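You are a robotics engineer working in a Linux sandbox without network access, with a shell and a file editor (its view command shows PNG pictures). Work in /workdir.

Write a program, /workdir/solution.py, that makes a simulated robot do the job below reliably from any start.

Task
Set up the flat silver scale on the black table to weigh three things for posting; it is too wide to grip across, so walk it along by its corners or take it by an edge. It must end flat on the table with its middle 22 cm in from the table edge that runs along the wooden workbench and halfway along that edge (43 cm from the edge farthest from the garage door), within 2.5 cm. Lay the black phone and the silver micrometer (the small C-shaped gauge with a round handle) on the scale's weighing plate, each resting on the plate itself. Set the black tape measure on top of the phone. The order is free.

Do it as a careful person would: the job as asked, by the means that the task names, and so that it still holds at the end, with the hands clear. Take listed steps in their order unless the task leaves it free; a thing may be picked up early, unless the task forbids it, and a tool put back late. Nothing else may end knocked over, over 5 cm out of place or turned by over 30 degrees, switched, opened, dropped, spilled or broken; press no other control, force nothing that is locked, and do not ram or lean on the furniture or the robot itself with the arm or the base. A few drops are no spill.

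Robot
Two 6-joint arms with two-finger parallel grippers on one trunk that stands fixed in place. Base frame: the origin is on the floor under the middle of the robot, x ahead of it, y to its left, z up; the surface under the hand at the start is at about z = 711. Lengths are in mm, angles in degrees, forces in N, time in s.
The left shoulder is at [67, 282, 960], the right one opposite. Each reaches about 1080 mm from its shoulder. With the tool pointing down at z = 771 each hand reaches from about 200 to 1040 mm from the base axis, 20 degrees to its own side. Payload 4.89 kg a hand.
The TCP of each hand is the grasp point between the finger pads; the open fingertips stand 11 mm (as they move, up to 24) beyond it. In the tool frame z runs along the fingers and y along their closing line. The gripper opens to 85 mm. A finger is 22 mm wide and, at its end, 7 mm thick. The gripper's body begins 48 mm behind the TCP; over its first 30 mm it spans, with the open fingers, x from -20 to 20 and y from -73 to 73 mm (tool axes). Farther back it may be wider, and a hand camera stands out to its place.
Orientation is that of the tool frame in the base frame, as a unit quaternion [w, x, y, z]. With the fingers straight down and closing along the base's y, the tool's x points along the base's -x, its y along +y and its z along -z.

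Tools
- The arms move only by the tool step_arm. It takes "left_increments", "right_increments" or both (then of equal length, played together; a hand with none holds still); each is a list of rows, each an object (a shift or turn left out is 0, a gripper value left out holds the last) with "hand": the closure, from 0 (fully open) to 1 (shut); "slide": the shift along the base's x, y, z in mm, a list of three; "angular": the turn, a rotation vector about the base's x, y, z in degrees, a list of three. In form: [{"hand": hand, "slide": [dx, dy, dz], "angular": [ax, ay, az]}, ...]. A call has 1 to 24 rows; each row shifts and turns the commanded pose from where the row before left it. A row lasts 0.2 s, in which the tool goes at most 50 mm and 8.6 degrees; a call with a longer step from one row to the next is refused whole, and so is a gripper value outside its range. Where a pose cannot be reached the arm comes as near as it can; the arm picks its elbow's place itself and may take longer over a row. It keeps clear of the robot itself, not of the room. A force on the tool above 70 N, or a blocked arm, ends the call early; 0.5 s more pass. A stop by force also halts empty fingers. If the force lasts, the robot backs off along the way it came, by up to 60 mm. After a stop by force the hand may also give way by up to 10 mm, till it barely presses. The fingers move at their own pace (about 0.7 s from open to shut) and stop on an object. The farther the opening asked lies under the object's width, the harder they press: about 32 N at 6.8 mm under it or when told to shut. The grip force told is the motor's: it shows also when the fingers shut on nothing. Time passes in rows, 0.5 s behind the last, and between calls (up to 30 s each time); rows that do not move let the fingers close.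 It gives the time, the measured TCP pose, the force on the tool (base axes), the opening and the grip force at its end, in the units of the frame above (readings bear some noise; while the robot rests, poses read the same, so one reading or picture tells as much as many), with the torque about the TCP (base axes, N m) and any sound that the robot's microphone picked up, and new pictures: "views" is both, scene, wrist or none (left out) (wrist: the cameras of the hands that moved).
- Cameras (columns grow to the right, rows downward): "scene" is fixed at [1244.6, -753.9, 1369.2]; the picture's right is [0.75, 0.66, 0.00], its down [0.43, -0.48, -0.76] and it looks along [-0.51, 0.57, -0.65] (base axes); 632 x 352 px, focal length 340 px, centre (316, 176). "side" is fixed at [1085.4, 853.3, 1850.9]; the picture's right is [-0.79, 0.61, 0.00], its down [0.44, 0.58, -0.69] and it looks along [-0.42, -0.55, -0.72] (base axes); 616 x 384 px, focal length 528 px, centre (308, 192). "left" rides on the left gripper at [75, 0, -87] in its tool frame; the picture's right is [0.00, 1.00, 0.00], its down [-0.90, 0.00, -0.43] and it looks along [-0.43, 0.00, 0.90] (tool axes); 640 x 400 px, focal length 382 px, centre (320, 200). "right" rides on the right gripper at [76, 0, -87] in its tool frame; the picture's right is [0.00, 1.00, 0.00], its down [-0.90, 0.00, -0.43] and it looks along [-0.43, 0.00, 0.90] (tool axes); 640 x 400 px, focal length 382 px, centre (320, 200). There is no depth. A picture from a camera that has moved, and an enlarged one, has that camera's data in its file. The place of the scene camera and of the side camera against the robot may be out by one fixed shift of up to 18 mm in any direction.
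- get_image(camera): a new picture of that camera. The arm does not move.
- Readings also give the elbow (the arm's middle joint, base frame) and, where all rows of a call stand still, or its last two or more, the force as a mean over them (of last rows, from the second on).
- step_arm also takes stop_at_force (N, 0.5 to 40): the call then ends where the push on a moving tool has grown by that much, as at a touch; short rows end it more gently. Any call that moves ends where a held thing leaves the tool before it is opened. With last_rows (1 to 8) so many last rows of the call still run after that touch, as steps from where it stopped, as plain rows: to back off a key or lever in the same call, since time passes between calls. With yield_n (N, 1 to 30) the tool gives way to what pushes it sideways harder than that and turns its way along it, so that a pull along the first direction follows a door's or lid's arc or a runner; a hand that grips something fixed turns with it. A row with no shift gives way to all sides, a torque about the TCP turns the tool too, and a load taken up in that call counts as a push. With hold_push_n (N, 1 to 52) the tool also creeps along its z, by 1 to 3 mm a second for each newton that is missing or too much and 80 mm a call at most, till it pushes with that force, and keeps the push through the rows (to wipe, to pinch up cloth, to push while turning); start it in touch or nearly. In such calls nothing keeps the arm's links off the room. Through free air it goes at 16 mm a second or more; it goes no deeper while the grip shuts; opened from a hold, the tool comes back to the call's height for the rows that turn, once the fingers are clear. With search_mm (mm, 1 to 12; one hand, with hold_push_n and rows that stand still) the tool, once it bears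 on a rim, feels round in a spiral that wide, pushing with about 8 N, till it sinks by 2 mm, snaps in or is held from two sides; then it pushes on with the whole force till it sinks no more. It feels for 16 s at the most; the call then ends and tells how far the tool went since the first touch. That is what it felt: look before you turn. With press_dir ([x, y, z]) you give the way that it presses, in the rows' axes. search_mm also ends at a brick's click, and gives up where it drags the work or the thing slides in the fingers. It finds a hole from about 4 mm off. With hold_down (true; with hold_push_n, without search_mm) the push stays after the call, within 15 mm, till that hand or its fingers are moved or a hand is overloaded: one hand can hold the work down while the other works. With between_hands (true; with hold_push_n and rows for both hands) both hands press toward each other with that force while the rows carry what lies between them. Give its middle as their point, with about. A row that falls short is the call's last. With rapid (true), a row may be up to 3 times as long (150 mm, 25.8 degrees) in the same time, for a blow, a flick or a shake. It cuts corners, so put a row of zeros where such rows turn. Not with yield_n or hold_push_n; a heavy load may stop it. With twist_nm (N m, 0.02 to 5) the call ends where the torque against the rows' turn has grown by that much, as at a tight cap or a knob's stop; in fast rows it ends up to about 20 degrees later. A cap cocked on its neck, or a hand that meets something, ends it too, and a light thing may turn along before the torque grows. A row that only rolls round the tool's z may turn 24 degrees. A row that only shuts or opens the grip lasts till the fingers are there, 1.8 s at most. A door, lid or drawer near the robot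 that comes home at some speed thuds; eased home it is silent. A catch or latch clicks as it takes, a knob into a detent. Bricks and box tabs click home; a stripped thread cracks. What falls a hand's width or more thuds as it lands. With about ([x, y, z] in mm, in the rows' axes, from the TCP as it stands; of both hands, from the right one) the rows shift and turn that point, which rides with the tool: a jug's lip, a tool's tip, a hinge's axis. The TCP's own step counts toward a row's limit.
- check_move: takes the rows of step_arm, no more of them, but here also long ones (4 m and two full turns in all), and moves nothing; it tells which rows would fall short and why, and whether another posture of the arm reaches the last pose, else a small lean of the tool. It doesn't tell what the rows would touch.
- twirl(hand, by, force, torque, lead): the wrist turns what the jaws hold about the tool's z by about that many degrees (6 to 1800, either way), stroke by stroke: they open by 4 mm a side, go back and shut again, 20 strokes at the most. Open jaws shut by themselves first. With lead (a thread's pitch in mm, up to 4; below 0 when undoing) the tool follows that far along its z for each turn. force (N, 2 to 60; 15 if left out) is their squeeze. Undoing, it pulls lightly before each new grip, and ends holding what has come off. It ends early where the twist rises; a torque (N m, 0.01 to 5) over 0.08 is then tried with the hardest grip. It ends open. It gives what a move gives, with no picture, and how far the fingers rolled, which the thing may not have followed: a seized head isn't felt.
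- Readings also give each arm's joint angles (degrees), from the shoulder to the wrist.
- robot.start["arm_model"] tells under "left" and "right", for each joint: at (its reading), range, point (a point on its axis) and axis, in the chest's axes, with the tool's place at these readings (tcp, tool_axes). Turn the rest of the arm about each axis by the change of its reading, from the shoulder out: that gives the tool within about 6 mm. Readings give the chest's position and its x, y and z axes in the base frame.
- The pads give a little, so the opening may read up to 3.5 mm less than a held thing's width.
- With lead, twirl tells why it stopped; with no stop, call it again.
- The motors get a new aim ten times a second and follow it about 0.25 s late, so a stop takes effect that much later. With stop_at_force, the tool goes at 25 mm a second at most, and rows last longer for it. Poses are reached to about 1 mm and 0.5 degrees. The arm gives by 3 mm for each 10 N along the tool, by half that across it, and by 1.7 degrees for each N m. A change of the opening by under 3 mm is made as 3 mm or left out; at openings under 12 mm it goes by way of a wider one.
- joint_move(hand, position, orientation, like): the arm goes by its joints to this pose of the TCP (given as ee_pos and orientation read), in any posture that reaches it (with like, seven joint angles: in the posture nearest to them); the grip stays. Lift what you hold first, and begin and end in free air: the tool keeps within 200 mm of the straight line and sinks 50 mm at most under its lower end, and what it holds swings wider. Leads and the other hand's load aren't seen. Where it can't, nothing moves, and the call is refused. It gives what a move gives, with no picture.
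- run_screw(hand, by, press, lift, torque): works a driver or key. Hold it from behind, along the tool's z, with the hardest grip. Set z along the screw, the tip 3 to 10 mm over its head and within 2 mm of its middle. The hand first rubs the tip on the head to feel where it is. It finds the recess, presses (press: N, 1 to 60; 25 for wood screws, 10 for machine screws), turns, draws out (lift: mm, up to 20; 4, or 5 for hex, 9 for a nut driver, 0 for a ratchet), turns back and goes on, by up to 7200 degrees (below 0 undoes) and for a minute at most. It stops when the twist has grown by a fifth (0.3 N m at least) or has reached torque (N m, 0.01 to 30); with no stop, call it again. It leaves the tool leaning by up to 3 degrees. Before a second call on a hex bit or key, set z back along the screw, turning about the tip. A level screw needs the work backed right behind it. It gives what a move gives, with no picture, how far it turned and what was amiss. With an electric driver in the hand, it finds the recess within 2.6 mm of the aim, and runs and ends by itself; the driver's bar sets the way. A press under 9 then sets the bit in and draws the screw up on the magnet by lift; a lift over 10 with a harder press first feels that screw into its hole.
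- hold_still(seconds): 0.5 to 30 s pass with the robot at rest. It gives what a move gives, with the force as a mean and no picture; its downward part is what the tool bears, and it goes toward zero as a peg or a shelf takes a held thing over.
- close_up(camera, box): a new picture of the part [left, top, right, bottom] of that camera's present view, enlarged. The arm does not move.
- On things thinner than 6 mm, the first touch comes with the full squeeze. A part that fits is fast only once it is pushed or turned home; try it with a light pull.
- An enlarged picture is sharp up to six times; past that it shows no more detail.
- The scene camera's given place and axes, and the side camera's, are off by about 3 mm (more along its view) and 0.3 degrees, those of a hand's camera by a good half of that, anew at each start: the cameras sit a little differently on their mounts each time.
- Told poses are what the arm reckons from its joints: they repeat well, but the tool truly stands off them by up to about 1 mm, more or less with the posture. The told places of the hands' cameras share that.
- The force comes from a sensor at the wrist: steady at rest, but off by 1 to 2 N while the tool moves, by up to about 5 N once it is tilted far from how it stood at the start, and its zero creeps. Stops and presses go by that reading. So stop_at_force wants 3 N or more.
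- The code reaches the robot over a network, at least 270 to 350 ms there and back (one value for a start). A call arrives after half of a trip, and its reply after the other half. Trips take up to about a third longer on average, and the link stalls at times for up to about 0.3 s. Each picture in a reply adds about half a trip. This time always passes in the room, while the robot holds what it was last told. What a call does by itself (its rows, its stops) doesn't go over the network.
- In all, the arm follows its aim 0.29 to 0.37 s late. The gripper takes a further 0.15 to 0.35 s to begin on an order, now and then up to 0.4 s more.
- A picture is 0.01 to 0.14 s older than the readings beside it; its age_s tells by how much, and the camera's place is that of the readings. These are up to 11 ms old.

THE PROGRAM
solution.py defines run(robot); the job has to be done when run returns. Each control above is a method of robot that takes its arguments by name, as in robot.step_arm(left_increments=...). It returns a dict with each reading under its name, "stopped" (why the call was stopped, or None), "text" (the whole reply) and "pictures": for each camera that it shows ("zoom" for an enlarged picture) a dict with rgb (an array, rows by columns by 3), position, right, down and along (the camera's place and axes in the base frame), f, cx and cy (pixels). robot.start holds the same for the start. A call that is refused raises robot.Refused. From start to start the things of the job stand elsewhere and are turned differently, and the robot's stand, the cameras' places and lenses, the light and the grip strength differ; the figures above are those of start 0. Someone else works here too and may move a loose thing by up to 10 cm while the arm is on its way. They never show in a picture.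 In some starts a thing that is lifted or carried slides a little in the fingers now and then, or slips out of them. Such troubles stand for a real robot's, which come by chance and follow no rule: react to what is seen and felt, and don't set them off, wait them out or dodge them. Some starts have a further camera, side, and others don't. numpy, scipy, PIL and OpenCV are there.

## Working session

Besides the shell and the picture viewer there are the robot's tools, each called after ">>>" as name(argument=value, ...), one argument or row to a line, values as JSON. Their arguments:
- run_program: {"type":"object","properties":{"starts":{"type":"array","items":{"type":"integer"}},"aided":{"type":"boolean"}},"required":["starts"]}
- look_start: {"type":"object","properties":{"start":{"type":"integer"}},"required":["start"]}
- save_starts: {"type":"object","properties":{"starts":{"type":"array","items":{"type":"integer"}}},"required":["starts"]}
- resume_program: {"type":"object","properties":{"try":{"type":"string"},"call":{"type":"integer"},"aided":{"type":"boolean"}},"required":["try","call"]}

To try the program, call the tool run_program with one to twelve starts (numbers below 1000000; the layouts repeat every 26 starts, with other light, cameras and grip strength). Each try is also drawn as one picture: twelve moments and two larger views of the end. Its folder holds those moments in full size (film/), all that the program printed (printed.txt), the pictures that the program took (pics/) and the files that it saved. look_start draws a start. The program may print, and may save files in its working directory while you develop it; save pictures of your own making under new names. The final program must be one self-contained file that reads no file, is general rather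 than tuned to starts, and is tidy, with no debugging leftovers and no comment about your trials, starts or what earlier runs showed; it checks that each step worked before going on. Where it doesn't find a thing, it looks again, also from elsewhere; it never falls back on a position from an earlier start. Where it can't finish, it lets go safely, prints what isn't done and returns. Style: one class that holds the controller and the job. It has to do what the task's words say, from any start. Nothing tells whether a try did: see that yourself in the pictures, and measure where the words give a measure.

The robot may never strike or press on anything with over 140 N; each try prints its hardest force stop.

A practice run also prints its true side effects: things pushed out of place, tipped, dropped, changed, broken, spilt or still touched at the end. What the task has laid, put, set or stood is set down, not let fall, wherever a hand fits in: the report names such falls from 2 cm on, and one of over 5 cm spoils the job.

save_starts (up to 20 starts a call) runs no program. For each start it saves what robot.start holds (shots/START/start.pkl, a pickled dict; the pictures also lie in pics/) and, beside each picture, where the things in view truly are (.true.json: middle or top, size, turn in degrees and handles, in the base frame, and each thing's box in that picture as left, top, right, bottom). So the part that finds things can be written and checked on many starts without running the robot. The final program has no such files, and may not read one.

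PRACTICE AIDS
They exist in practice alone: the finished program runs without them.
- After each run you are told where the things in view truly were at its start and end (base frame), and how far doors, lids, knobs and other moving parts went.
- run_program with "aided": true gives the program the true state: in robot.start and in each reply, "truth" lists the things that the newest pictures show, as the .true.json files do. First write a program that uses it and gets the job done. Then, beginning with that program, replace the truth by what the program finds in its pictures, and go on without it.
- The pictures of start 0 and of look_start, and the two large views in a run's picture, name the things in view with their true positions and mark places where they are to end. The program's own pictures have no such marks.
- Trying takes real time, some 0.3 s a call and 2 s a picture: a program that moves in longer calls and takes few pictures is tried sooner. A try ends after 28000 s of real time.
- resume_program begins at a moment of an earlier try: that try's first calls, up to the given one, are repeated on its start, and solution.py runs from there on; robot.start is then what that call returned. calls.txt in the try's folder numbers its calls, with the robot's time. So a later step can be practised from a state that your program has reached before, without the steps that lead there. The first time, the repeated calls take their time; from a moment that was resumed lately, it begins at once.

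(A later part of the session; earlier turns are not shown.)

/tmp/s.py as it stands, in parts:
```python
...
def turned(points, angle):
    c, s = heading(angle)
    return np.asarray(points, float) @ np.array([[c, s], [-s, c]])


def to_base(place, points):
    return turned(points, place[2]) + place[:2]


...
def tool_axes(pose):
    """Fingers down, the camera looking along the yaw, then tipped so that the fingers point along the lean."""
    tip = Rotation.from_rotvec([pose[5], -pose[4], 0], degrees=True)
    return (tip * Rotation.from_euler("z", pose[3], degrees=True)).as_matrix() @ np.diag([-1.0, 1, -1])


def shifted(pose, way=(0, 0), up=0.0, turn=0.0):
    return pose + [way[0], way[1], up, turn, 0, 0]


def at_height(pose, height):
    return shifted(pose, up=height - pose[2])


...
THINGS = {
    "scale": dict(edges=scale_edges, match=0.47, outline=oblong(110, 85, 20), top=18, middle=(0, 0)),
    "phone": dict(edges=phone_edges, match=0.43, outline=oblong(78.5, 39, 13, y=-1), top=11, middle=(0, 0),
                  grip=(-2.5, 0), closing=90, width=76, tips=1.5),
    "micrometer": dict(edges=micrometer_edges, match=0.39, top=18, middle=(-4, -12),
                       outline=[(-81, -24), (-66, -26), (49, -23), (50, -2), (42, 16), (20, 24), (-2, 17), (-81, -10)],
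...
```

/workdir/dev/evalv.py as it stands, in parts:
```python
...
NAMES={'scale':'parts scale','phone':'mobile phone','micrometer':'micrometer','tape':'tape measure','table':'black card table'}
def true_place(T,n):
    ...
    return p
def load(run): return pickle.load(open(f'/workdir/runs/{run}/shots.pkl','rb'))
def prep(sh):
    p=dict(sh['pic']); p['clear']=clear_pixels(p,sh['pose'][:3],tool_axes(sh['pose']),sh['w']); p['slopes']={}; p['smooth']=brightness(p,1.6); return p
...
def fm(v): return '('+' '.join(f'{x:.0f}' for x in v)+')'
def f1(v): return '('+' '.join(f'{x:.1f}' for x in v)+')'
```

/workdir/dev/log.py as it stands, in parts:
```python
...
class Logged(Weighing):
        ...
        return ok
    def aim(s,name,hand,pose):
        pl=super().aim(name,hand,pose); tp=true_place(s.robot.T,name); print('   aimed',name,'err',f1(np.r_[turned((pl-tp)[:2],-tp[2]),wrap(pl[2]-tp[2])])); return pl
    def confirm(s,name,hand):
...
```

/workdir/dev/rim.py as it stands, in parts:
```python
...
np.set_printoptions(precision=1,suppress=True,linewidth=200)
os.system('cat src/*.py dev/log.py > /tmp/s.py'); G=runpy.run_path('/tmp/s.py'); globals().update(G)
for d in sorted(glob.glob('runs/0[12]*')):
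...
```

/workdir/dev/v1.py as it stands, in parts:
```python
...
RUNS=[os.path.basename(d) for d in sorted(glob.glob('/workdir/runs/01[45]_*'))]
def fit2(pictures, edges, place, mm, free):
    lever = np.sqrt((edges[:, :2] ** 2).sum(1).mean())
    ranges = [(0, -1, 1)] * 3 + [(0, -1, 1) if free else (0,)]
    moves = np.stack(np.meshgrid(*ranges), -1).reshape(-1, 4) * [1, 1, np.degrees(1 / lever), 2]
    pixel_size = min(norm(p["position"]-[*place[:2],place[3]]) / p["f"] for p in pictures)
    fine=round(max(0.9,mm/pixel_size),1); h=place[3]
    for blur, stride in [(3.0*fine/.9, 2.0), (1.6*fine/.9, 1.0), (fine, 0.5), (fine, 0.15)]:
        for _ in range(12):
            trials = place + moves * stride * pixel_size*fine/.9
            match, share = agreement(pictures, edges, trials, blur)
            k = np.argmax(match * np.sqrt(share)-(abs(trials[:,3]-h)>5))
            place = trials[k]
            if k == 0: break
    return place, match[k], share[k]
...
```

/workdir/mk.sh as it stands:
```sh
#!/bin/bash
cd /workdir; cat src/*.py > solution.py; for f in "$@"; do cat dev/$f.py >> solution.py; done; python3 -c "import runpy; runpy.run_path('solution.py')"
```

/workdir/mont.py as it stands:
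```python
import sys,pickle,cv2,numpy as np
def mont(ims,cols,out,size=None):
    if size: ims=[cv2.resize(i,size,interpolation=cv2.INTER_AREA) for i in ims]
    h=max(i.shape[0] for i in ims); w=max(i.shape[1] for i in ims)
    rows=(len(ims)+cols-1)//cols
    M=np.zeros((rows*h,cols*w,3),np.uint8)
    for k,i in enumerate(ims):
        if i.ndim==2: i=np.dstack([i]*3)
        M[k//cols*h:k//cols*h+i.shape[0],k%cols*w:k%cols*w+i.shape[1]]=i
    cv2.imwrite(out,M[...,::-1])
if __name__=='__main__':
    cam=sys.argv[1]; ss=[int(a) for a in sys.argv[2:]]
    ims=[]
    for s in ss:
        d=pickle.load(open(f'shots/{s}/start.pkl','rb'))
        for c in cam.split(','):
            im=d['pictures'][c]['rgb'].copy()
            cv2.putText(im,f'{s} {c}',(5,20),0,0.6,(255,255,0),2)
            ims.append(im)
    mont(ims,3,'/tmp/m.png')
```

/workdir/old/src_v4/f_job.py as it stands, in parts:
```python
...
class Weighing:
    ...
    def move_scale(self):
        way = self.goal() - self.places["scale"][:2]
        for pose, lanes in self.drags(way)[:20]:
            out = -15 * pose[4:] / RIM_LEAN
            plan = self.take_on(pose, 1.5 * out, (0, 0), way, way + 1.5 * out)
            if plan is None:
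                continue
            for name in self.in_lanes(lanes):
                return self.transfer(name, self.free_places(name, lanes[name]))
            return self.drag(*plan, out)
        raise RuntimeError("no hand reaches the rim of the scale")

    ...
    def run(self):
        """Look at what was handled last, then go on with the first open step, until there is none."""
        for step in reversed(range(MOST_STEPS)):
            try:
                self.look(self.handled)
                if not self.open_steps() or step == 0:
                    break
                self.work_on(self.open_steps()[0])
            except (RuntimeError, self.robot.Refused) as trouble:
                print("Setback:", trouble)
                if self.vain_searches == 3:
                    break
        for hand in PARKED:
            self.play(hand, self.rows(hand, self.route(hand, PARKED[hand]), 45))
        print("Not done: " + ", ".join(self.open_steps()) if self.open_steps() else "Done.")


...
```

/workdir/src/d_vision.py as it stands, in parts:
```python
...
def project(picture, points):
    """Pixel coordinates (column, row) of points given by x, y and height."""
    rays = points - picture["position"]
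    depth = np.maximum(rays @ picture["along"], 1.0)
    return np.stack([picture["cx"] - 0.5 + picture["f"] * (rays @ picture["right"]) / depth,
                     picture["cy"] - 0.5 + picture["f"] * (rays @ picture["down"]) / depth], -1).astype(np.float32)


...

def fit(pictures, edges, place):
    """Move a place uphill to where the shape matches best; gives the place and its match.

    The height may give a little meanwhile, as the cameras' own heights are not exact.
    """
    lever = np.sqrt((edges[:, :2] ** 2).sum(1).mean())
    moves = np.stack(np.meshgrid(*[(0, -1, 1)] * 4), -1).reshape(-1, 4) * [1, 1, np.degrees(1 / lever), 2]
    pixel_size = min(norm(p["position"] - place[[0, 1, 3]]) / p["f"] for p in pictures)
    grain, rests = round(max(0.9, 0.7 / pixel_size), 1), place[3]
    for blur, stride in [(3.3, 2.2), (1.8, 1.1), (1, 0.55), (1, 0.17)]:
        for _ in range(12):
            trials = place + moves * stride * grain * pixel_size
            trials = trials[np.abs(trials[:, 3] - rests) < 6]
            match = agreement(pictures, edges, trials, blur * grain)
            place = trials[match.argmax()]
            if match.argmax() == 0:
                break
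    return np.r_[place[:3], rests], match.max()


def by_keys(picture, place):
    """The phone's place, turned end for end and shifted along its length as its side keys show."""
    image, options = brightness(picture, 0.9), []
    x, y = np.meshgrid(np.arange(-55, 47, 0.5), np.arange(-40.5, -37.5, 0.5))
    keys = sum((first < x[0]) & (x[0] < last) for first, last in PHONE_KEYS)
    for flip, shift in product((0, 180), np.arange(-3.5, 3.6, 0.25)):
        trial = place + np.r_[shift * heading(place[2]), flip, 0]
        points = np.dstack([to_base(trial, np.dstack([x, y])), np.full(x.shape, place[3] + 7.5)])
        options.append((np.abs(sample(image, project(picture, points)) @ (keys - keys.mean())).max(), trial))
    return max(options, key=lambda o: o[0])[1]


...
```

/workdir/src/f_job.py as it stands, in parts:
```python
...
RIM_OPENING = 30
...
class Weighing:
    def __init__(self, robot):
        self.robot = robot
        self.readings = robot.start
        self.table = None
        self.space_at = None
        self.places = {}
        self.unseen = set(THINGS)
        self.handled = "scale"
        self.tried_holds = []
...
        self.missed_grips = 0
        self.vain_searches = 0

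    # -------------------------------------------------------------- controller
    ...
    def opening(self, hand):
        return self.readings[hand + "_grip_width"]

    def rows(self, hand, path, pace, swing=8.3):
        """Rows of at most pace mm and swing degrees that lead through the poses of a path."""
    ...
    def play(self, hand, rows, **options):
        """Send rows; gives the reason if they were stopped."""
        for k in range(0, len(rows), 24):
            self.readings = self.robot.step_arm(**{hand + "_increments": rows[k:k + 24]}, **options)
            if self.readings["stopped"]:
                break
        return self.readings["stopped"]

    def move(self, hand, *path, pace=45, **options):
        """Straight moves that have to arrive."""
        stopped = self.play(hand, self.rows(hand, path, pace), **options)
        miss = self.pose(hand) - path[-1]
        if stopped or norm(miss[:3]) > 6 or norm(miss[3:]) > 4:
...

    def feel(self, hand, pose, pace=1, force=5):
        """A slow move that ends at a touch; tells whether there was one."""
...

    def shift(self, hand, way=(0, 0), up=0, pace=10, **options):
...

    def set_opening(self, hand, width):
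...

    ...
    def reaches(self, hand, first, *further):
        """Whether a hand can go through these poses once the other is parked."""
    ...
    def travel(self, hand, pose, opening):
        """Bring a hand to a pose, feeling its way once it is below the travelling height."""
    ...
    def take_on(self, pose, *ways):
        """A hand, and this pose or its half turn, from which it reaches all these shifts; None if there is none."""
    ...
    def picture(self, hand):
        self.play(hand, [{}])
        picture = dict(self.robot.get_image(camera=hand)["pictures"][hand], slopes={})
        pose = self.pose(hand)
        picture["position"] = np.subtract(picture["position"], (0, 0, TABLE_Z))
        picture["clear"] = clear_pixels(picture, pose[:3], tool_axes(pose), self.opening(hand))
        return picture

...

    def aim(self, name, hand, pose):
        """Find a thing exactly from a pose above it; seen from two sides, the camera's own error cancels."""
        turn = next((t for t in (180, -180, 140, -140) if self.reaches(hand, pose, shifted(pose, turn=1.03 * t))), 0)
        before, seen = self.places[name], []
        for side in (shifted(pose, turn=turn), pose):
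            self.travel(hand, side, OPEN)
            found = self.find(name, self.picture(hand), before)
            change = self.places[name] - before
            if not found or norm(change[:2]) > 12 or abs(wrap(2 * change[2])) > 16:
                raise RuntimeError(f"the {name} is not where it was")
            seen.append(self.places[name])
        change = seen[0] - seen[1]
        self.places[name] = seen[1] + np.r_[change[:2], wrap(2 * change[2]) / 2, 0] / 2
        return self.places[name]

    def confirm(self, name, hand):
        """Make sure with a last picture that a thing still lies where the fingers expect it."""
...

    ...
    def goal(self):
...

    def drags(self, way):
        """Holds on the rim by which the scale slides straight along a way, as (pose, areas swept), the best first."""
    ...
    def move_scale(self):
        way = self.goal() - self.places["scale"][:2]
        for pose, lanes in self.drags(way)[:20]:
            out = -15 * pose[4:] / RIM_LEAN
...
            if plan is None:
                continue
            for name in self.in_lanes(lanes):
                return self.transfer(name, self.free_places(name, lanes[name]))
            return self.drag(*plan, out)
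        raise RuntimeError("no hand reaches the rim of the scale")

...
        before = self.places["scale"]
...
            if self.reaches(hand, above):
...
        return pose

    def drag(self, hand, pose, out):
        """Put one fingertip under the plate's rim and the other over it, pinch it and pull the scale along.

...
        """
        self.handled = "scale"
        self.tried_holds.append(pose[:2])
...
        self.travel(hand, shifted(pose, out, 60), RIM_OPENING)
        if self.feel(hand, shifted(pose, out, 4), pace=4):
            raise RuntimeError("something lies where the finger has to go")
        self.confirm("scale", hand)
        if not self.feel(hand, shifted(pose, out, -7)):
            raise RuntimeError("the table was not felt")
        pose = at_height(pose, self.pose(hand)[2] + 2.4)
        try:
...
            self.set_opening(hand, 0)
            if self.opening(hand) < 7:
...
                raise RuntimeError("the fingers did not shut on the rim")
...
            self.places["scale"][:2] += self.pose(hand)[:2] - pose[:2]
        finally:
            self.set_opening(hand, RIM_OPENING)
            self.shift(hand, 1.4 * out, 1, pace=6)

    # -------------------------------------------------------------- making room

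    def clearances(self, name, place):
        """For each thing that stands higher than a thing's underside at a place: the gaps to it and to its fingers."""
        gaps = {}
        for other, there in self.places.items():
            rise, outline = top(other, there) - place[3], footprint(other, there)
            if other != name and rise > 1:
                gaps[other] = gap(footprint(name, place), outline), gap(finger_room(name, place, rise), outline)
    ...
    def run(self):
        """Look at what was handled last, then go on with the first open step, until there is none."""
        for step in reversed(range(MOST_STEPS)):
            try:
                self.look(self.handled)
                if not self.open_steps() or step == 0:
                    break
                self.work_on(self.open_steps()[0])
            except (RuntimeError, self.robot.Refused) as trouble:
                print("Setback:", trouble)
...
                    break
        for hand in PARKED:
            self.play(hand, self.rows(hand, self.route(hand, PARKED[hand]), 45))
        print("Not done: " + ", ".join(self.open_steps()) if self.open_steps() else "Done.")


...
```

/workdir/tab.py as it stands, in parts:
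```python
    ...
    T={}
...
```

>>> run_program(
  starts=[133,140,119],
  aided=true,
)

```text
start 133: the program ran to its end; ended at 401 s after 253 calls; force stops 0; side effects: none; picture: runs/029_start133/film.png
truly, at the start (base frame, mm): parts scale middle [1020.0, 52.0, 720.0], turned 90.0 degrees; black card table top [666.0, -66.0, 711.0], turned 90.0 degrees; mobile phone middle [747.0, -131.0, 716.0], turned 22.0 degrees; parts scale pan top [1002.0, 52.0, 729.0], turned 90.0 degrees; micrometer middle [288.0, 222.0, 718.0], turned 97.0 degrees; tape measure middle [549.0, -134.0, 728.0], turned -161.0 degrees; phone volume key middle [735.0, -178.0, 717.0], slid to -0.0 (shut 0.0, open 1.0); red test probe middle [800.0, 497.0, 722.0], turned -90.0 degrees; phone power key middle [782.0, -159.0, 717.0], slid to -0.0 (shut 0.0, open 1.0); sway bar middle [818.0, -490.0, 757.0], turned 99.0 degrees; test supply middle [563.0, 540.0, 763.0], turned 90.0 degrees; blue bleed nipple cap middle [627.0, -470.0, 788.0], turned 99.0 degrees; loom connector middle [878.0, -320.0, 802.0], turned to -1.1 degrees (shut -15.0, open 60.0); test supply power key middle [645.0, 576.0, 738.0], slid to -0.0 (shut 0.0, open 2.0); yellow square head middle [388.0, -190.0, 721.0], slid to -0.0 (shut -20.0, open 301.0); square lock nut middle [379.0, -179.0, 724.0], turned to 180.0 degrees (shut 0.0, open 180.0)
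truly, at the end (base frame, mm): parts scale middle [832.0, 105.0, 720.0], turned 86.0 degrees; black card table top [666.0, -66.0, 711.0], turned 90.0 degrees; mobile phone middle [747.0, -131.0, 716.0], turned 22.0 degrees; parts scale pan top [814.0, 106.0, 729.0], turned 86.0 degrees; micrometer middle [288.0, 222.0, 718.0], turned 97.0 degrees; tape measure middle [549.0, -134.0, 728.0], turned -161.0 degrees; parts scale tare button middle [922.0, 153.0, 730.0], slid to -0.0 (shut 0.0, open 2.0); short bush bracket middle [377.0, -419.0, 780.0], turned to 0.0 degrees (shut 0.0, open 45.0); tape hook middle [527.0, -116.0, 725.0], slid to -0.0 (shut 0.0, open 210.0); blue bleed nipple cap middle [627.0, -470.0, 788.0], turned 99.0 degrees; far sway bar arm middle [284.0, -544.0, 753.0], turned to -0.1 degrees (shut 0.0, open 25.0); combination square middle [381.0, -40.0, 717.0], turned 76.0 degrees; caliper slider middle [953.0, -147.0, 719.0], slid to 55.0 (shut 0.0, open 150.0); micrometer ratchet middle [314.0, 151.0, 721.0], turned to 0.0 degrees (shut 0.0, open 360.0); red test probe middle [800.0, 497.0, 722.0], turned -90.0 degrees; micrometer thimble middle [311.0, 179.0, 720.0], turned to 1441.2 degrees (shut 0.0, open 18000.0)
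truly, parts that move: phone volume key slides from 0 (shut) to 1 (open) mm: -0 at the start, -0 to -0 on the way, -0 at the end; phone power key slides from 0 (shut) to 1 (open) mm: -0 at the start, -0 to -0 on the way, -0 at the end; loom connector turns from -15 (shut) to 60 (open) degrees: -1.1 at the start, -1.1 to -1.1 on the way, -1.1 at the end; test supply power key slides from 0 (shut) to 2 (open) mm: -0 at the start, -0 to -0 on the way, -0 at the end; yellow square head slides from -20 (shut) to 301 (open) mm: -0 at the start, -0 to -0 on the way, -0 at the end; square lock nut turns from 0 (shut) to 180 (open) degrees: 180 at the start, 180 to 180 on the way, 180 at the end; short bush bracket turns from 0 (shut) to 45 (open) degrees: 0 at the start, 0 to 0 on the way, 0 at the end; far sway bar arm turns from 0 (shut) to 25 (open) degrees: -0.1 at the start, -0.1 to -0.1 on the way, -0.1 at the end

start 140: the program ran to its end; ended at 349 s after 212 calls; force stops 0; side effects: none; picture: runs/029_start140/film.png
truly, at the start (base frame, mm): parts scale middle [898.0, 229.0, 720.0], turned 90.0 degrees; black card table top [666.0, -66.0, 711.0], turned 90.0 degrees; mobile phone middle [731.0, -66.0, 716.0], turned 97.0 degrees; parts scale pan top [880.0, 229.0, 729.0], turned 90.0 degrees; micrometer middle [404.0, 226.0, 718.0], turned -3.0 degrees; tape measure middle [601.0, -109.0, 728.0], turned -154.0 degrees; tape lock slide middle [592.0, -83.0, 725.0], slid to 0.0 (shut 0.0, open 6.0); test supply middle [563.0, 540.0, 763.0], turned 90.0 degrees; micrometer spindle middle [406.0, 208.0, 718.0], slid to 2.0 (shut 0.0, open 25.0); micrometer thimble middle [358.0, 211.0, 720.0], turned to 1441.2 degrees (shut 0.0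, open 18000.0); test supply power key middle [645.0, 576.0, 738.0], slid to -0.0 (shut 0.0, open 2.0); loom connector middle [878.0, -320.0, 802.0], turned to -1.1 degrees (shut -15.0, open 60.0); test supply plug middle [417.0, 670.0, 811.0], turned 90.0 degrees; sway bar middle [818.0, -490.0, 757.0], turned 99.0 degrees; test supply cord middle [447.0, 643.0, 731.0]; yellow square head middle [388.0, -190.0, 721.0], slid to -0.0 (shut -20.0, open 301.0)
truly, at the end (base frame, mm): parts scale middle [715.0, 140.0, 720.0], turned 98.0 degrees; black card table top [666.0, -66.0, 711.0], turned 90.0 degrees; mobile phone middle [731.0, -66.0, 716.0], turned 97.0 degrees; parts scale pan top [697.0, 138.0, 729.0], turned 98.0 degrees; micrometer middle [404.0, 226.0, 718.0], turned -3.0 degrees; tape measure middle [601.0, -109.0, 728.0], turned -154.0 degrees; tape lock slide middle [592.0, -83.0, 725.0], slid to 0.0 (shut 0.0, open 6.0); phone power key middle [767.0, -39.0, 717.0], slid to -0.0 (shut 0.0, open 1.0); phone volume key middle [773.0, -89.0, 717.0], slid to -0.0 (shut 0.0, open 1.0); parts scale tare button middle [793.0, 206.0, 730.0], slid to -0.0 (shut 0.0, open 2.0); combination square middle [381.0, -40.0, 717.0], turned 76.0 degrees; test supply plug middle [417.0, 670.0, 811.0], turned 90.0 degrees; test supply middle [563.0, 540.0, 763.0], turned 90.0 degrees; yellow square head middle [388.0, -190.0, 721.0], slid to -0.0 (shut -20.0, open 301.0); caliper slider middle [953.0, -147.0, 719.0], slid to 55.0 (shut 0.0, open 150.0); dial caliper middle [971.0, -155.0, 714.0], turned 10.0 degrees
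truly, parts that move: tape lock slide slides from 0 (shut) to 6 (open) mm: 0 at the start, 0 to 0 on the way, 0 at the end; micrometer spindle slides from 0 (shut) to 25 (open) mm: 2 at the start, 2 to 2 on the way, 2 at the end; micrometer thimble turns from 0 (shut) to 18000 (open) degrees: 1441.2 at the start, 1441.2 to 1441.2 on the way, 1441.2 at the end; test supply power key slides from 0 (shut) to 2 (open) mm: -0 at the start, -0 to -0 on the way, -0 at the end; loom connector turns from -15 (shut) to 60 (open) degrees: -1.1 at the start, -1.1 to -1.1 on the way, -1.1 at the end; yellow square head slides from -20 (shut) to 301 (open) mm: -0 at the start, -0 to -0 on the way, -0 at the end; short bush bracket turns from 0 (shut) to 45 (open) degrees: 0 at the start, 0 to 0 on the way, 0 at the end; far sway bar arm turns from 0 (shut) to 25 (open) degrees: -0.1 at the start, -0.1 to -0.1 on the way, -0.1 at the end

start 119: the program ran to its end; ended at 337 s after 206 calls; force stops 0; side effects: none; picture: runs/029_start119/film.png
truly, at the start (base frame, mm): parts scale middle [1067.0, 293.0, 720.0], turned 90.0 degrees; black card table top [716.0, -16.0, 711.0], turned 90.0 degrees; mobile phone middle [785.0, -19.0, 716.0], turned -155.0 degrees; parts scale pan top [1049.0, 293.0, 729.0], turned 90.0 degrees; micrometer middle [471.0, 297.0, 718.0], turned 170.0 degrees; tape measure middle [572.0, -8.0, 728.0], turned -39.0 degrees; tape hook middle [568.0, -36.0, 725.0], slid to -0.0 (shut 0.0, open 210.0); tape lock slide middle [552.0, -27.0, 725.0], slid to 0.0 (shut 0.0, open 6.0); yellow square head middle [438.0, -140.0, 721.0], slid to -0.0 (shut -20.0, open 301.0); micrometer ratchet middle [546.0, 301.0, 721.0],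 turned to 0.0 degrees (shut 0.0, open 360.0); micrometer thimble middle [519.0, 306.0, 720.0], turned to 1441.2 degrees (shut 0.0, open 18000.0); combination square middle [431.0, 10.0, 717.0], turned 76.0 degrees; phone power key middle [748.0, 7.0, 717.0], slid to -0.0 (shut 0.0, open 1.0); test supply middle [613.0, 590.0, 763.0], turned 90.0 degrees; short bush bracket middle [427.0, -369.0, 780.0], turned to 0.0 degrees (shut 0.0, open 45.0); phone volume key middle [794.0, 28.0, 717.0], slid to -0.0 (shut 0.0, open 1.0)
truly, at the end (base frame, mm): parts scale middle [829.0, 249.0, 720.0], turned 94.0 degrees; black card table top [716.0, -16.0, 711.0], turned 90.0 degrees; mobile phone middle [785.0, -19.0, 716.0], turned -155.0 degrees; parts scale pan top [812.0, 248.0, 729.0], turned 94.0 degrees; micrometer middle [471.0, 297.0, 718.0], turned 170.0 degrees; tape measure middle [572.0, -8.0, 728.0], turned -39.0 degrees; micrometer thimble middle [519.0, 306.0, 720.0], turned to 1441.2 degrees (shut 0.0, open 18000.0); parts scale tare button middle [911.0, 310.0, 730.0], slid to -0.0 (shut 0.0, open 2.0); tape hook middle [568.0, -36.0, 725.0], slid to -0.0 (shut 0.0, open 210.0); tape lock slide middle [552.0, -27.0, 725.0], slid to 0.0 (shut 0.0, open 6.0); short bush bracket middle [427.0, -369.0, 780.0], turned to 0.0 degrees (shut 0.0, open 45.0); combination square middle [431.0, 10.0, 717.0], turned 76.0 degrees; far sway bar arm middle [334.0, -494.0, 753.0], turned to -0.1 degrees (shut 0.0, open 25.0); blue bleed nipple cap middle [677.0, -420.0, 788.0], turned 99.0 degrees; red test probe middle [850.0, 547.0, 722.0], turned -90.0 degrees; test supply middle [613.0, 590.0, 763.0], turned 90.0 degrees
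truly, parts that move: tape hook slides from 0 (shut) to 210 (open) mm: -0 at the start, -0 to -0 on the way, -0 at the end; tape lock slide slides from 0 (shut) to 6 (open) mm: 0 at the start, 0 to 0 on the way, 0 at the end; yellow square head slides from -20 (shut) to 301 (open) mm: -0 at the start, -0 to -0 on the way, -0 at the end; micrometer ratchet turns from 0 (shut) to 360 (open) degrees: 0 at the start, 0 to 0 on the way, 0 at the end; micrometer thimble turns from 0 (shut) to 18000 (open) degrees: 1441.2 at the start, 1441.2 to 1441.2 on the way, 1441.2 at the end; phone power key slides from 0 (shut) to 1 (open) mm: -0 at the start, -0 to -0 on the way, -0 at the end; short bush bracket turns from 0 (shut) to 45 (open) degrees: 0 at the start, 0 to 0 on the way, 0 at the end; phone volume key slides from 0 (shut) to 1 (open) mm: -0 at the start, -0 to -0 on the way, -0 at the end
```

```bash
cd /workdir && grep -h -E "SWEEP|STOP|SOUND|Error|no hold" runs/029_*/log.txt | cut -c1-220
```

```text
SWEEP depth 6 left at (1067 293 0 0) in: 0 yaw 0 tilt 0 F (0.3 -1.1 -0.5) | shut: w 12.5 8 yaw 1 tilt 0 F (-2.0 -1.4 0.0) | lag (0.8 1.0) w 12.0 tilt 0 | left (0.0 0.0 0.0)
SWEEP depth 9 left at (1033 283 1 0) in: 0 yaw 0 tilt 0 F (-1.5 -1.3 -1.8) | shut: w 12.5 12 yaw 0 tilt 0 F (-2.2 -0.2 -0.1) | lag (0.1 1.4) w 12.5 tilt 0 | left (-1.0 -1.0 0.0)
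SWEEP depth 12 left at (1001 272 2 0) in: 3 yaw 0 tilt 0 F (-1.3 -1.4 -2.0) | shut: w 12.5 15 yaw 1 tilt 0 F (-2.6 -1.3 -0.4) | lag (-0.4 0.5) w 12.0 tilt 0 | left (0.0 0.0 0.0)
SWEEP depth 3 left at (973 263 3 0) in: -88 yaw -2 tilt 0 F (0.1 -1.1 -0.3) | shut: w 0.0 -88 yaw -2 tilt 0 F (0.2 -1.0 -0.3) | lag (43.2 10.9) w 0.0 tilt 0 | left (0.0 0.0 0.0)
SWEEP depth 15 left at (884 283 1 0) in: 6 yaw 1 tilt 0 F (-1.4 -2.0 -1.4) | shut: w 12.5 16 yaw 2 tilt 0 F (-2.0 -1.4 -0.5) | lag (-0.3 1.0) w 12.0 tilt 0 | left (0.0 0.0 0.0)
SWEEP depth 6 left at (861 267 3 0) in: 0 yaw 0 tilt 0 F (0.3 -1.2 -0.2) | shut: w 12.0 8 yaw 1 tilt 0 F (-2.0 -1.5 -0.5) | lag (0.6 0.1) w 12.0 tilt 0 | left (-1.0 0.0 0.0)
SWEEP depth 6 right at (1020 52 0 0) in: 0 yaw 0 tilt 0 F (0.0 -0.4 0.3) | shut: w 18.0 4 yaw 0 tilt 1 F (-3.7 -0.2 1.9) | lag (5.1 -0.2) w 12.0 tilt 0 | left (0.0 0.0 0.0)
SWEEP depth 9 right at (987 62 -1 0) in: 1 yaw 0 tilt 0 F (-2.4 0.0 -0.9) | shut: w 18.8 6 yaw 0 tilt 1 F (-3.1 0.0 2.3) | lag (5.4 -0.1) w 12.4 tilt 0 | left (0.0 -1.0 0.0)
SWEEP depth 12 left at (956 70 -1 0) in: 2 yaw -1 tilt 0 F (-2.5 0.2 0.8) | shut: w 20.0 7 yaw 0 tilt 2 F (-5.1 0.0 5.1) | lag (7.8 -1.0) w 12.0 tilt 0 | left (0.0 0.0 0.0)
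SWEEP depth 3 left at (929 81 -2 0) in: 0 yaw 0 tilt 0 F (-1.0 1.0 2.3) | shut: w 16.8 2 yaw 0 tilt 1 F (-4.5 0.6 3.9) | lag (2.9 -1.6) w 12.4 tilt 0 | left (0.0 0.0 0.0)
SWEEP depth 15 left at (892 89 -3 0) in: 6 yaw 0 tilt 0 F (-1.7 1.3 0.6) | shut: w 20.4 10 yaw 0 tilt 2 F (-4.8 1.0 4.8) | lag (7.2 -1.3) w 11.6 tilt 0 | left (0.0 0.0 0.0)
SWEEP depth 6 left at (867 97 -4 0) in: 0 yaw 0 tilt 0 F (-1.1 0.4 2.6) | shut: w 17.2 4 yaw 0 tilt 1 F (-4.1 1.2 4.1) | lag (4.1 -0.5) w 12.4 tilt 0 | left (0.0 0.0 0.0)
SWEEP depth 6 left at (898 229 0 0) in: -76 yaw 1 tilt 0 F (0.3 0.2 1.1) | shut: w 0.0 -76 yaw 1 tilt 0 F (0.2 0.1 1.1) | lag (42.4 15.1) w 0.0 tilt 0 | left (0.0 0.0 0.0)
SWEEP depth 9 left at (822 246 1 0) in: 1 yaw 0 tilt 0 F (-1.0 -0.7 -0.8) | shut: w 19.5 5 yaw 0 tilt 1 F (-3.1 -0.4 1.4) | lag (5.1 2.2) w 12.0 tilt 0 | left (0.0 0.0 0.0)
SWEEP depth 12 left at (795 226 3 0) in: 3 yaw 1 tilt 0 F (-0.4 -0.5 -0.9) | shut: w 20.1 8 yaw 1 tilt 1 F (-1.2 -0.6 1.9) | lag (5.4 3.5) w 11.7 tilt 0 | left (0.0 0.0 0.0)
SWEEP depth 3 left at (771 207 5 0) in: 0 yaw 0 tilt 0 F (-0.2 -0.1 0.6) | shut: w 16.5 2 yaw 1 tilt 0 F (-2.8 -1.3 1.1) | lag (2.8 2.7) w 12.0 tilt 0 | left (0.0 0.0 0.0)
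SWEEP depth 15 left at (738 187 6 0) in: 6 yaw 1 tilt 0 F (-1.2 -0.8 -0.7) | shut: w 20.4 10 yaw 1 tilt 1 F (-3.1 -0.5 2.2) | lag (6.3 3.6) w 12.0 tilt 0 | left (0.0 0.0 0.0)
SWEEP depth 6 right at (716 170 8 0) in: 0 yaw 0 tilt 0 F (-0.3 -0.2 -0.7) | shut: w 18.0 3 yaw -1 tilt 1 F (-0.8 -2.3 1.6) | lag (-1.1 5.2) w 12.3 tilt 0 | left (0.0 0.0 0.0)
```

```bash
cd /workdir && python3 - <<'E'
import re
s=open('src/f_job.py').read()
a=s.index('    def drag(self, hand, pose, out):'); b=s.index('    # -------------------------------------------------------------- making room')
new='''    def aimed_hold(self, hand, pose):
        """A hold on the rim, corrected by a closer look at the scale from as nearly above as the hand reaches."""
        before = self.places["scale"]
        for share in (0, 0.5, 1):
            above = np.r_[(pose[:2] + before[:2]) / 2, 0, pose[3], share * pose[4:]]
            above[:3] -= 170 * tool_axes(above)[:, 2]
            if self.reaches(hand, above):
                place = self.aim("scale", hand, above)
                return np.r_[to_base(place, turned(pose[:2] - before[:2], -before[2])), pose[2:]]
        return pose

    def drag(self, hand, pose, out):
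        """Put one fingertip under the plate's rim and the other over it, pinch it and pull the scale along.

        Fingers that go in too far only nudge the scale, those that stop short shove it away: so they go in further.
        """
        self.handled = "scale"
        self.tried_holds.append(pose[:2])
        pose = self.aimed_hold(hand, pose)
        self.travel(hand, shifted(pose, out, 60), RIM_OPENING)
        if self.feel(hand, shifted(pose, out, 4), pace=4):
            raise RuntimeError("something lies where the finger has to go")
        self.confirm("scale", hand)
        if not self.feel(hand, shifted(pose, out, -7)):
            raise RuntimeError("the table was not felt")
        pose = at_height(pose, self.pose(hand)[2] + 2.4)
        try:
            self.move(hand, shifted(pose, out), shifted(pose, -out * (1 + self.missed_pinches) / 3), pace=3)
            self.set_opening(hand, 0)
            if self.opening(hand) < 7:
                self.missed_pinches += 1
                self.shift(hand, out)
                raise RuntimeError("the fingers did not shut on the rim")
            self.missed_pinches = 0
            self.play(hand, self.rows(hand, [shifted(pose, self.goal() - self.places["scale"][:2])], 10))
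            self.places["scale"][:2] += self.pose(hand)[:2] - pose[:2]
        finally:
            self.set_opening(hand, RIM_OPENING)
            self.shift(hand, 1.4 * out, 1, pace=6)

'''
s=s[:a]+new+s[b:]
s=s.replace('''        self.missed_grips = 0
        self.vain_searches = 0
''','''        self.missed_pinches = 0
        self.missed_grips = 0
        self.vain_searches = 0
''')
s=s.replace('''                if self.vain_searches == 3:
''','''                if 3 in (self.vain_searches, self.missed_pinches):
''')
s=s.replace("plan = self.take_on(pose, 1.5 * out, (0, 0), way, way + 1.5 * out)","plan = self.take_on(pose, 1.5 * out, -out * (1 + self.missed_pinches) / 3, way, way + 1.5 * out)")
open('src/f_job.py','w').write(s)
E
grep -n "missed_pinches" src/f_job.py; ./mk.sh log
cat > dev/reproj.py <<'E'
from evalv import *
src=open('/workdir/src/d_vision.py').read()
exec(src[src.index('def fit('):src.index('def by_keys')].replace('def fit(','def fit2(').replace('return np.r_[place[:3], rests], match.max()','return place, match.max()'))
R={}
for d in sorted(glob.glob('/workdir/runs/02[0-9]_*')):
    if not os.path.exists(d+'/shots.pkl'): continue
    for sh in load(os.path.basename(d)):
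        if not sh['tag'].startswith('view'): continue
        for n in THINGS:
            tp=true_place(sh['truth'],n)
            if np.isnan(tp[0]) or sh['truth'][NAMES[n]].get('tilt',0)>0 or tp[3] not in (0,18,29): continue
            p=sh['pic']; uv=project(p,np.array([[tp[0],tp[1],tp[3]+10]]))[0]
            if abs(uv[0]-320)>60 or abs(uv[1]-200)>60: continue
            p=prep(sh); e=THINGS[n]['edges'](tp[3]>0); pl,m=fit2([p],e,tp); h=np.median(e[:,2]); c=p['position']
            xy=c[:2]+(pl[:2]-c[:2])*(c[2]-tp[3]-h)/(c[2]-pl[3]-h)
            R.setdefault((n,p['along'][2]>-0.9),[]).append(np.r_[(pl-tp)[:2],xy-tp[:2],pl[3]-tp[3]])
for k,v in sorted(R.items()): v=np.array(v); print(k,len(v),'mean',f1(v.mean(0)),'sd',f1(v.std(0)),'max',f1(abs(v).max(0)))
E
cd dev && python3 reproj.py
```

```text
29:        self.missed_pinches = 0
281:            plan = self.take_on(pose, 1.5 * out, -out * (1 + self.missed_pinches) / 3, way, way + 1.5 * out)
316:            self.move(hand, shifted(pose, out), shifted(pose, -out * (1 + self.missed_pinches) / 3), pace=3)
319:                self.missed_pinches += 1
322:            self.missed_pinches = 0
552:                if 3 in (self.vain_searches, self.missed_pinches):
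('micrometer', np.False_) 1 mean (2.4 0.3 2.4 0.3 -4.3) sd (0.0 0.0 0.0 0.0 0.0) max (2.4 0.3 2.4 0.3 4.3)
('phone', np.False_) 170 mean (-0.3 -0.2 -0.3 -0.3 0.7) sd (1.6 2.0 1.6 2.0 3.6) max (4.9 5.0 4.6 4.9 6.0)
('phone', np.True_) 1 mean (0.6 2.6 -1.7 3.0 -4.8) sd (0.0 0.0 0.0 0.0 0.0) max (0.6 2.6 1.7 3.0 4.8)
('scale', np.False_) 182 mean (-0.5 0.1 -0.3 0.1 1.3) sd (1.4 1.4 1.6 1.4 2.0) max (3.9 3.6 3.9 3.6 5.4)
('scale', np.True_) 32 mean (-2.0 1.6 -0.6 1.6 1.4) sd (2.4 1.2 1.7 1.3 2.2) max (5.6 3.1 3.4 3.2 4.1)
('tape', np.False_) 116 mean (0.6 -0.4 0.7 -0.5 4.7) sd (2.0 1.5 2.0 1.5 2.6) max (5.3 3.6 5.5 3.6 6.0)
```

>>> resume_program(
  try="028_start133",
  call=191,
  aided=true,
)

```text
start 133: the program ran to its end; ended at 1945 s after 2329 calls; force stops 0; side effects: none; picture: runs/030_start133/film.png
truly, at the start (base frame, mm): parts scale middle [1020.0, 52.0, 720.0], turned 90.0 degrees; black card table top [666.0, -66.0, 711.0], turned 90.0 degrees; mobile phone middle [747.0, -131.0, 716.0], turned 22.0 degrees; parts scale pan top [1002.0, 52.0, 729.0], turned 90.0 degrees; micrometer middle [288.0, 222.0, 718.0], turned 97.0 degrees; tape measure middle [549.0, -134.0, 728.0], turned -161.0 degrees; phone volume key middle [735.0, -178.0, 717.0], slid to -0.0 (shut 0.0, open 1.0); red test probe middle [800.0, 497.0, 722.0], turned -90.0 degrees; phone power key middle [782.0, -159.0, 717.0], slid to -0.0 (shut 0.0, open 1.0); sway bar middle [818.0, -490.0, 757.0], turned 99.0 degrees; test supply middle [563.0, 540.0, 763.0], turned 90.0 degrees; blue bleed nipple cap middle [627.0, -470.0, 788.0], turned 99.0 degrees; loom connector middle [878.0, -320.0, 802.0], turned to -1.1 degrees (shut -15.0, open 60.0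); test supply power key middle [645.0, 576.0, 738.0], slid to -0.0 (shut 0.0, open 2.0); yellow square head middle [388.0, -190.0, 721.0], slid to -0.0 (shut -20.0, open 301.0); square lock nut middle [379.0, -179.0, 724.0], turned to 180.0 degrees (shut 0.0, open 180.0)
truly, at the end (base frame, mm): parts scale middle [1050.0, 51.0, 718.0], turned 89.0 degrees; black card table top [666.0, -66.0, 711.0], turned 90.0 degrees; mobile phone middle [747.0, -131.0, 716.0], turned 22.0 degrees; parts scale pan top [1032.0, 51.0, 727.0], turned 89.0 degrees; micrometer middle [288.0, 222.0, 718.0], turned 97.0 degrees; tape measure middle [549.0, -134.0, 728.0], turned -161.0 degrees; short bush bracket middle [377.0, -419.0, 780.0], turned to 0.0 degrees (shut 0.0, open 45.0); test supply plug middle [417.0, 670.0, 811.0], turned 90.0 degrees; test supply middle [563.0, 540.0, 763.0], turned 90.0 degrees; blue bleed nipple cap middle [627.0, -470.0, 788.0], turned 99.0 degrees; test supply cord middle [447.0, 643.0, 731.0]; far sway bar arm middle [284.0, -544.0, 753.0], turned to -0.1 degrees (shut 0.0, open 25.0); test supply power key middle [645.0, 576.0, 738.0], slid to -0.0 (shut 0.0, open 2.0); yellow square head middle [388.0, -190.0, 721.0], slid to -0.0 (shut -20.0, open 301.0); square lock nut middle [379.0, -179.0, 724.0], turned to 180.0 degrees (shut 0.0, open 180.0)
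truly, parts that move: phone volume key slides from 0 (shut) to 1 (open) mm: -0 at the start, -0 to -0 on the way, -0 at the end; phone power key slides from 0 (shut) to 1 (open) mm: -0 at the start, -0 to -0 on the way, -0 at the end; loom connector turns from -15 (shut) to 60 (open) degrees: -1.1 at the start, -1.1 to -1.1 on the way, -1.1 at the end; test supply power key slides from 0 (shut) to 2 (open) mm: -0 at the start, -0 to -0 on the way, -0 at the end; yellow square head slides from -20 (shut) to 301 (open) mm: -0 at the start, -0 to -0 on the way, -0 at the end; square lock nut turns from 0 (shut) to 180 (open) degrees: 180 at the start, 180 to 180 on the way, 180 at the end; short bush bracket turns from 0 (shut) to 45 (open) degrees: 0 at the start, 0 to 0 on the way, 0 at the end; far sway bar arm turns from 0 (shut) to 25 (open) degrees: -0.1 at the start, -0.1 to -0.1 on the way, -0.1 at the end
```

```bash
cd /workdir && head -40 runs/030_start133/log.txt | cut -c1-160; grep Setback runs/030_start133/log.txt | sort | uniq -c; cd dev; python3 - <<'E'
from evalv import *
S=load('030_start133')
for i,s in enumerate(S[:30]): print(i,s['tag'],s['cam'],fm(s['pose']),end=' | ')
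E
```

```text
[0] survey
  [76] #13 survey scale MISS 0.45 (1034 52 358 0) err (-16.2 1.2 -1.2 6.0) BAD 
  [84] #14 survey scale ok 0.48 (1034 52 358 0) err (-15.8 0.9 -1.2 6.0) BAD 
  [88] #15 survey phone ok 0.56 (745 -128 22 0) err (-1.8 1.5 -0.1 0.0)  
  [93] #16 survey micrometer ok 0.78 (291 220 97 0) err (3.3 -2.2 0.0 0.0)  
  [98] #17 survey tape ok 0.52 (548 -133 198 0) err (-0.6 1.3 -1.4 0.0)  
[100] drag left (921 80 32 88 35 -1) way (-373 92)
  [107] #18 aim scale ok 0.57 (1044 49 359 0) err (-6.1 -1.7 -0.3 6.0)  
  [110] #19 aim scale ok 0.55 (1052 54 357 0) err (2.5 3.4 -1.6 6.0)  
Setback: the scale is not where it was
  [119] #20 look scale ok 0.48 (1035 52 358 0) err (-15.0 1.2 -1.3 6.0) BAD 
[121] drag left (921 57 32 88 35 -1) way (-374 92)
  [128] #21 aim scale ok 0.57 (1050 49 -2 0) err (-0.2 -1.6 -0.7 6.0)  
Setback: the scale is not where it was
  [137] #22 look scale ok 0.47 (1034 52 358 0) err (-15.7 1.3 -1.3 6.0) BAD 
[139] drag left (922 105 32 88 35 -1) way (-373 91)
  [146] #23 aim scale ok 0.56 (1043 50 359 0) err (-6.7 -1.5 -0.2 6.0)  
  [149] #24 aim scale ok 0.53 (1052 55 358 0) err (2.5 3.6 -1.5 6.0)  
Setback: the scale is not where it was
  [158] #25 look scale ok 0.48 (1035 52 358 0) err (-14.8 1.4 -1.2 6.0) BAD 
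[160] drag left (922 81 32 88 35 -1) way (-374 91)
  [167] #26 aim scale ok 0.56 (1050 49 -2 0) err (-0.2 -1.9 -0.5 6.0)  
Setback: the scale is not where it was
  [176] #27 look scale MISS 0.46 (1034 52 358 0) err (-15.5 1.1 -1.3 6.0) BAD 
[176] survey
  [209] #33 survey scale ok 0.50 (1036 52 358 0) err (-14.4 1.3 -1.3 6.0) BAD 
[211] drag left (921 33 32 88 35 -1) way (-375 91)
  [218] #34 aim scale ok 0.47 (1049 47 360 0) err (-0.7 -4.2 0.8 6.0)  
Setback: the scale is not where it was
  [227] #35 look scale MISS 0.47 (1033 52 357 0) err (-16.8 0.9 -1.5 6.0) BAD 
[227] survey
  [260] #41 survey scale ok 0.49 (1035 52 358 0) err (-14.8 1.4 -1.3 6.0) BAD 
[262] drag left (921 57 32 88 35 -1) way (-374 91)
  [269] #42 aim scale ok 0.58 (1050 49 -2 0) err (-0.1 -2.0 -0.7 6.0)  
Setback: the scale is not where it was
  [278] #43 look scale ok 0.48 (1034 52 358 0) err (-16.1 1.0 -1.3 6.0) BAD 
[280] drag left (922 105 32 88 35 -1) way (-373 92)
  [287] #44 aim scale ok 0.54 (1043 49 359 0) err (-6.6 -1.7 -0.1 6.0)  
  [290] #45 aim scale ok 0.53 (1052 54 357 0) err (2.3 3.0 -1.7 6.0)  
Setback: the scale is not where it was
     18 Setback: no hand reaches the rim of the scale
     11 Setback: the scale is not where it was
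0 view<survey left (407 220 308 0 -25 -0) | 1 view<survey left (687 220 308 -0 -25 0) | 2 view<survey left (854 200 291 0 0 0) | 3 view<survey right (757 -60 307 -0 -12 0) | 4 view<survey right (587 -80 308 -0 -25 -0) | 5 view<survey left (448 320 308 -0 -25 0) | 6 view<survey left (726 320 308 -0 -25 -0) | 7 view<survey left (887 300 263 0 12 0) | 8 view<survey right (837 60 263 0 12 -0) | 9 view<survey right (658 60 306 -0 -12 0) | 10 view<survey right (427 60 308 0 -25 -0) | 11 view<survey right (477 -179 308 -0 -25 0) | 12 view<survey right (708 -181 307 0 -12 0) | 13 view<survey right (888 53 162 0 25 -0) | 14 view<survey right (901 55 163 0 25 -0) | 15 view<survey right (771 -129 218 0 -25 0) | 16 view<survey left (320 222 218 0 -25 0) | 17 view<survey right (576 -134 218 0 -25 -0) | 18 aim<aim left (926 67 163 -92 18 -1) | 19 aim<aim left (927 67 162 88 17 -1) | 20 view<look right (904 54 162 -0 25 -0) | 21 aim<aim left (926 56 162 -92 17 -1) | 22 view<look right (901 49 161 -0 25 -0) | 23 aim<aim left (927 80 163 -92 17 -1) | 24 aim<aim left (927 80 162 88 17 -1) | 25 view<look right (903 55 163 -0 25 -0) | 26 aim<aim left (927 68 162 -92 18 -0) | 27 view<look right (900 49 161 -0 25 -0) | 28 view<survey left (407 220 308 -0 -25 0) | 29 view<survey left (687 221 309 0 -25 0) | 
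```

```bash
cd /workdir && python3 - <<'E'
s=open('src/f_job.py').read()
s=s.replace("    def aim(self, name, hand, pose):\n","    def aim(self, name, hand, pose, within=12):\n")
s=s.replace("if not found or norm(change[:2]) > 12 or","if not found or norm(change[:2]) > within or")
s=s.replace('place = self.aim("scale", hand, above)','place = self.aim("scale", hand, above, within=30)')
s=s.replace("self.drags(way)[:20]","self.drags(way)")
open('src/f_job.py','w').write(s)
s=open('dev/log.py').read()
s=s.replace("def aim(s,name,hand,pose):\n        pl=super().aim(name,hand,pose)","def aim(s,name,hand,pose,**k):\n        pl=super().aim(name,hand,pose,**k)")
open('dev/log.py','w').write(s)
E
./mk.sh log
```

```text
(no output)
```

>>> resume_program(
  try="028_start133",
  call=191,
  aided=true,
)

```text
start 133: the program ran to its end; ended at 1496 s after 695 calls; force stops 1, the hardest at 70 N; side effects: none; picture: runs/031_start133/film.png
truly, at the start (base frame, mm): parts scale middle [1020.0, 52.0, 720.0], turned 90.0 degrees; black card table top [666.0, -66.0, 711.0], turned 90.0 degrees; mobile phone middle [747.0, -131.0, 716.0], turned 22.0 degrees; parts scale pan top [1002.0, 52.0, 729.0], turned 90.0 degrees; micrometer middle [288.0, 222.0, 718.0], turned 97.0 degrees; tape measure middle [549.0, -134.0, 728.0], turned -161.0 degrees; phone volume key middle [735.0, -178.0, 717.0], slid to -0.0 (shut 0.0, open 1.0); red test probe middle [800.0, 497.0, 722.0], turned -90.0 degrees; phone power key middle [782.0, -159.0, 717.0], slid to -0.0 (shut 0.0, open 1.0); sway bar middle [818.0, -490.0, 757.0], turned 99.0 degrees; test supply middle [563.0, 540.0, 763.0], turned 90.0 degrees; blue bleed nipple cap middle [627.0, -470.0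, 788.0], turned 99.0 degrees; loom connector middle [878.0, -320.0, 802.0], turned to -1.1 degrees (shut -15.0, open 60.0); test supply power key middle [645.0, 576.0, 738.0], slid to -0.0 (shut 0.0, open 2.0); yellow square head middle [388.0, -190.0, 721.0], slid to -0.0 (shut -20.0, open 301.0); square lock nut middle [379.0, -179.0, 724.0], turned to 180.0 degrees (shut 0.0, open 180.0)
truly, at the end (base frame, mm): parts scale middle [664.0, 142.0, 720.0], turned 112.0 degrees; black card table top [666.0, -66.0, 711.0], turned 90.0 degrees; mobile phone middle [663.0, 103.0, 734.0], turned 22.0 degrees; parts scale pan top [647.0, 135.0, 729.0], turned 112.0 degrees; micrometer middle [646.0, 179.0, 736.0], turned 23.0 degrees; tape measure middle [667.0, 104.0, 756.0], turned -164.0 degrees; short bush bracket middle [377.0, -419.0, 780.0], turned to 0.0 degrees (shut 0.0, open 45.0); test supply plug middle [417.0, 670.0, 811.0], turned 90.0 degrees; test supply middle [563.0, 540.0, 763.0], turned 90.0 degrees; blue bleed nipple cap middle [627.0, -470.0, 788.0], turned 99.0 degrees; test supply cord middle [447.0, 643.0, 731.0]; far sway bar arm middle [284.0, -544.0, 753.0], turned to -0.1 degrees (shut 0.0, open 25.0); test supply power key middle [645.0, 576.0, 738.0], slid to -0.0 (shut 0.0, open 2.0); yellow square head middle [388.0, -190.0, 721.0], slid to -0.0 (shut -20.0, open 301.0); square lock nut middle [379.0, -179.0, 724.0], turned to 180.0 degrees (shut 0.0, open 180.0)
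truly, parts that move: phone volume key slides from 0 (shut) to 1 (open) mm: -0 at the start, -0 to -0 on the way, -0 at the end; phone power key slides from 0 (shut) to 1 (open) mm: -0 at the start, -0 to -0 on the way, -0 at the end; loom connector turns from -15 (shut) to 60 (open) degrees: -1.1 at the start, -1.1 to -1.1 on the way, -1.1 at the end; test supply power key slides from 0 (shut) to 2 (open) mm: -0 at the start, -0 to -0 on the way, -0 at the end; yellow square head slides from -20 (shut) to 301 (open) mm: -0 at the start, -0 to -0 on the way, -0 at the end; square lock nut turns from 0 (shut) to 180 (open) degrees: 180 at the start, 180 to 180 on the way, 180 at the end; caliper lock screw turns from 0 (shut) to 120 (open) degrees: 0 at the start, 0 to 0 on the way, 0 at the end; caliper needle turns from -20 (shut) to 10820 (open) degrees: 3960 at the start, 3960 to 3960 on the way, 3960 at the end
```

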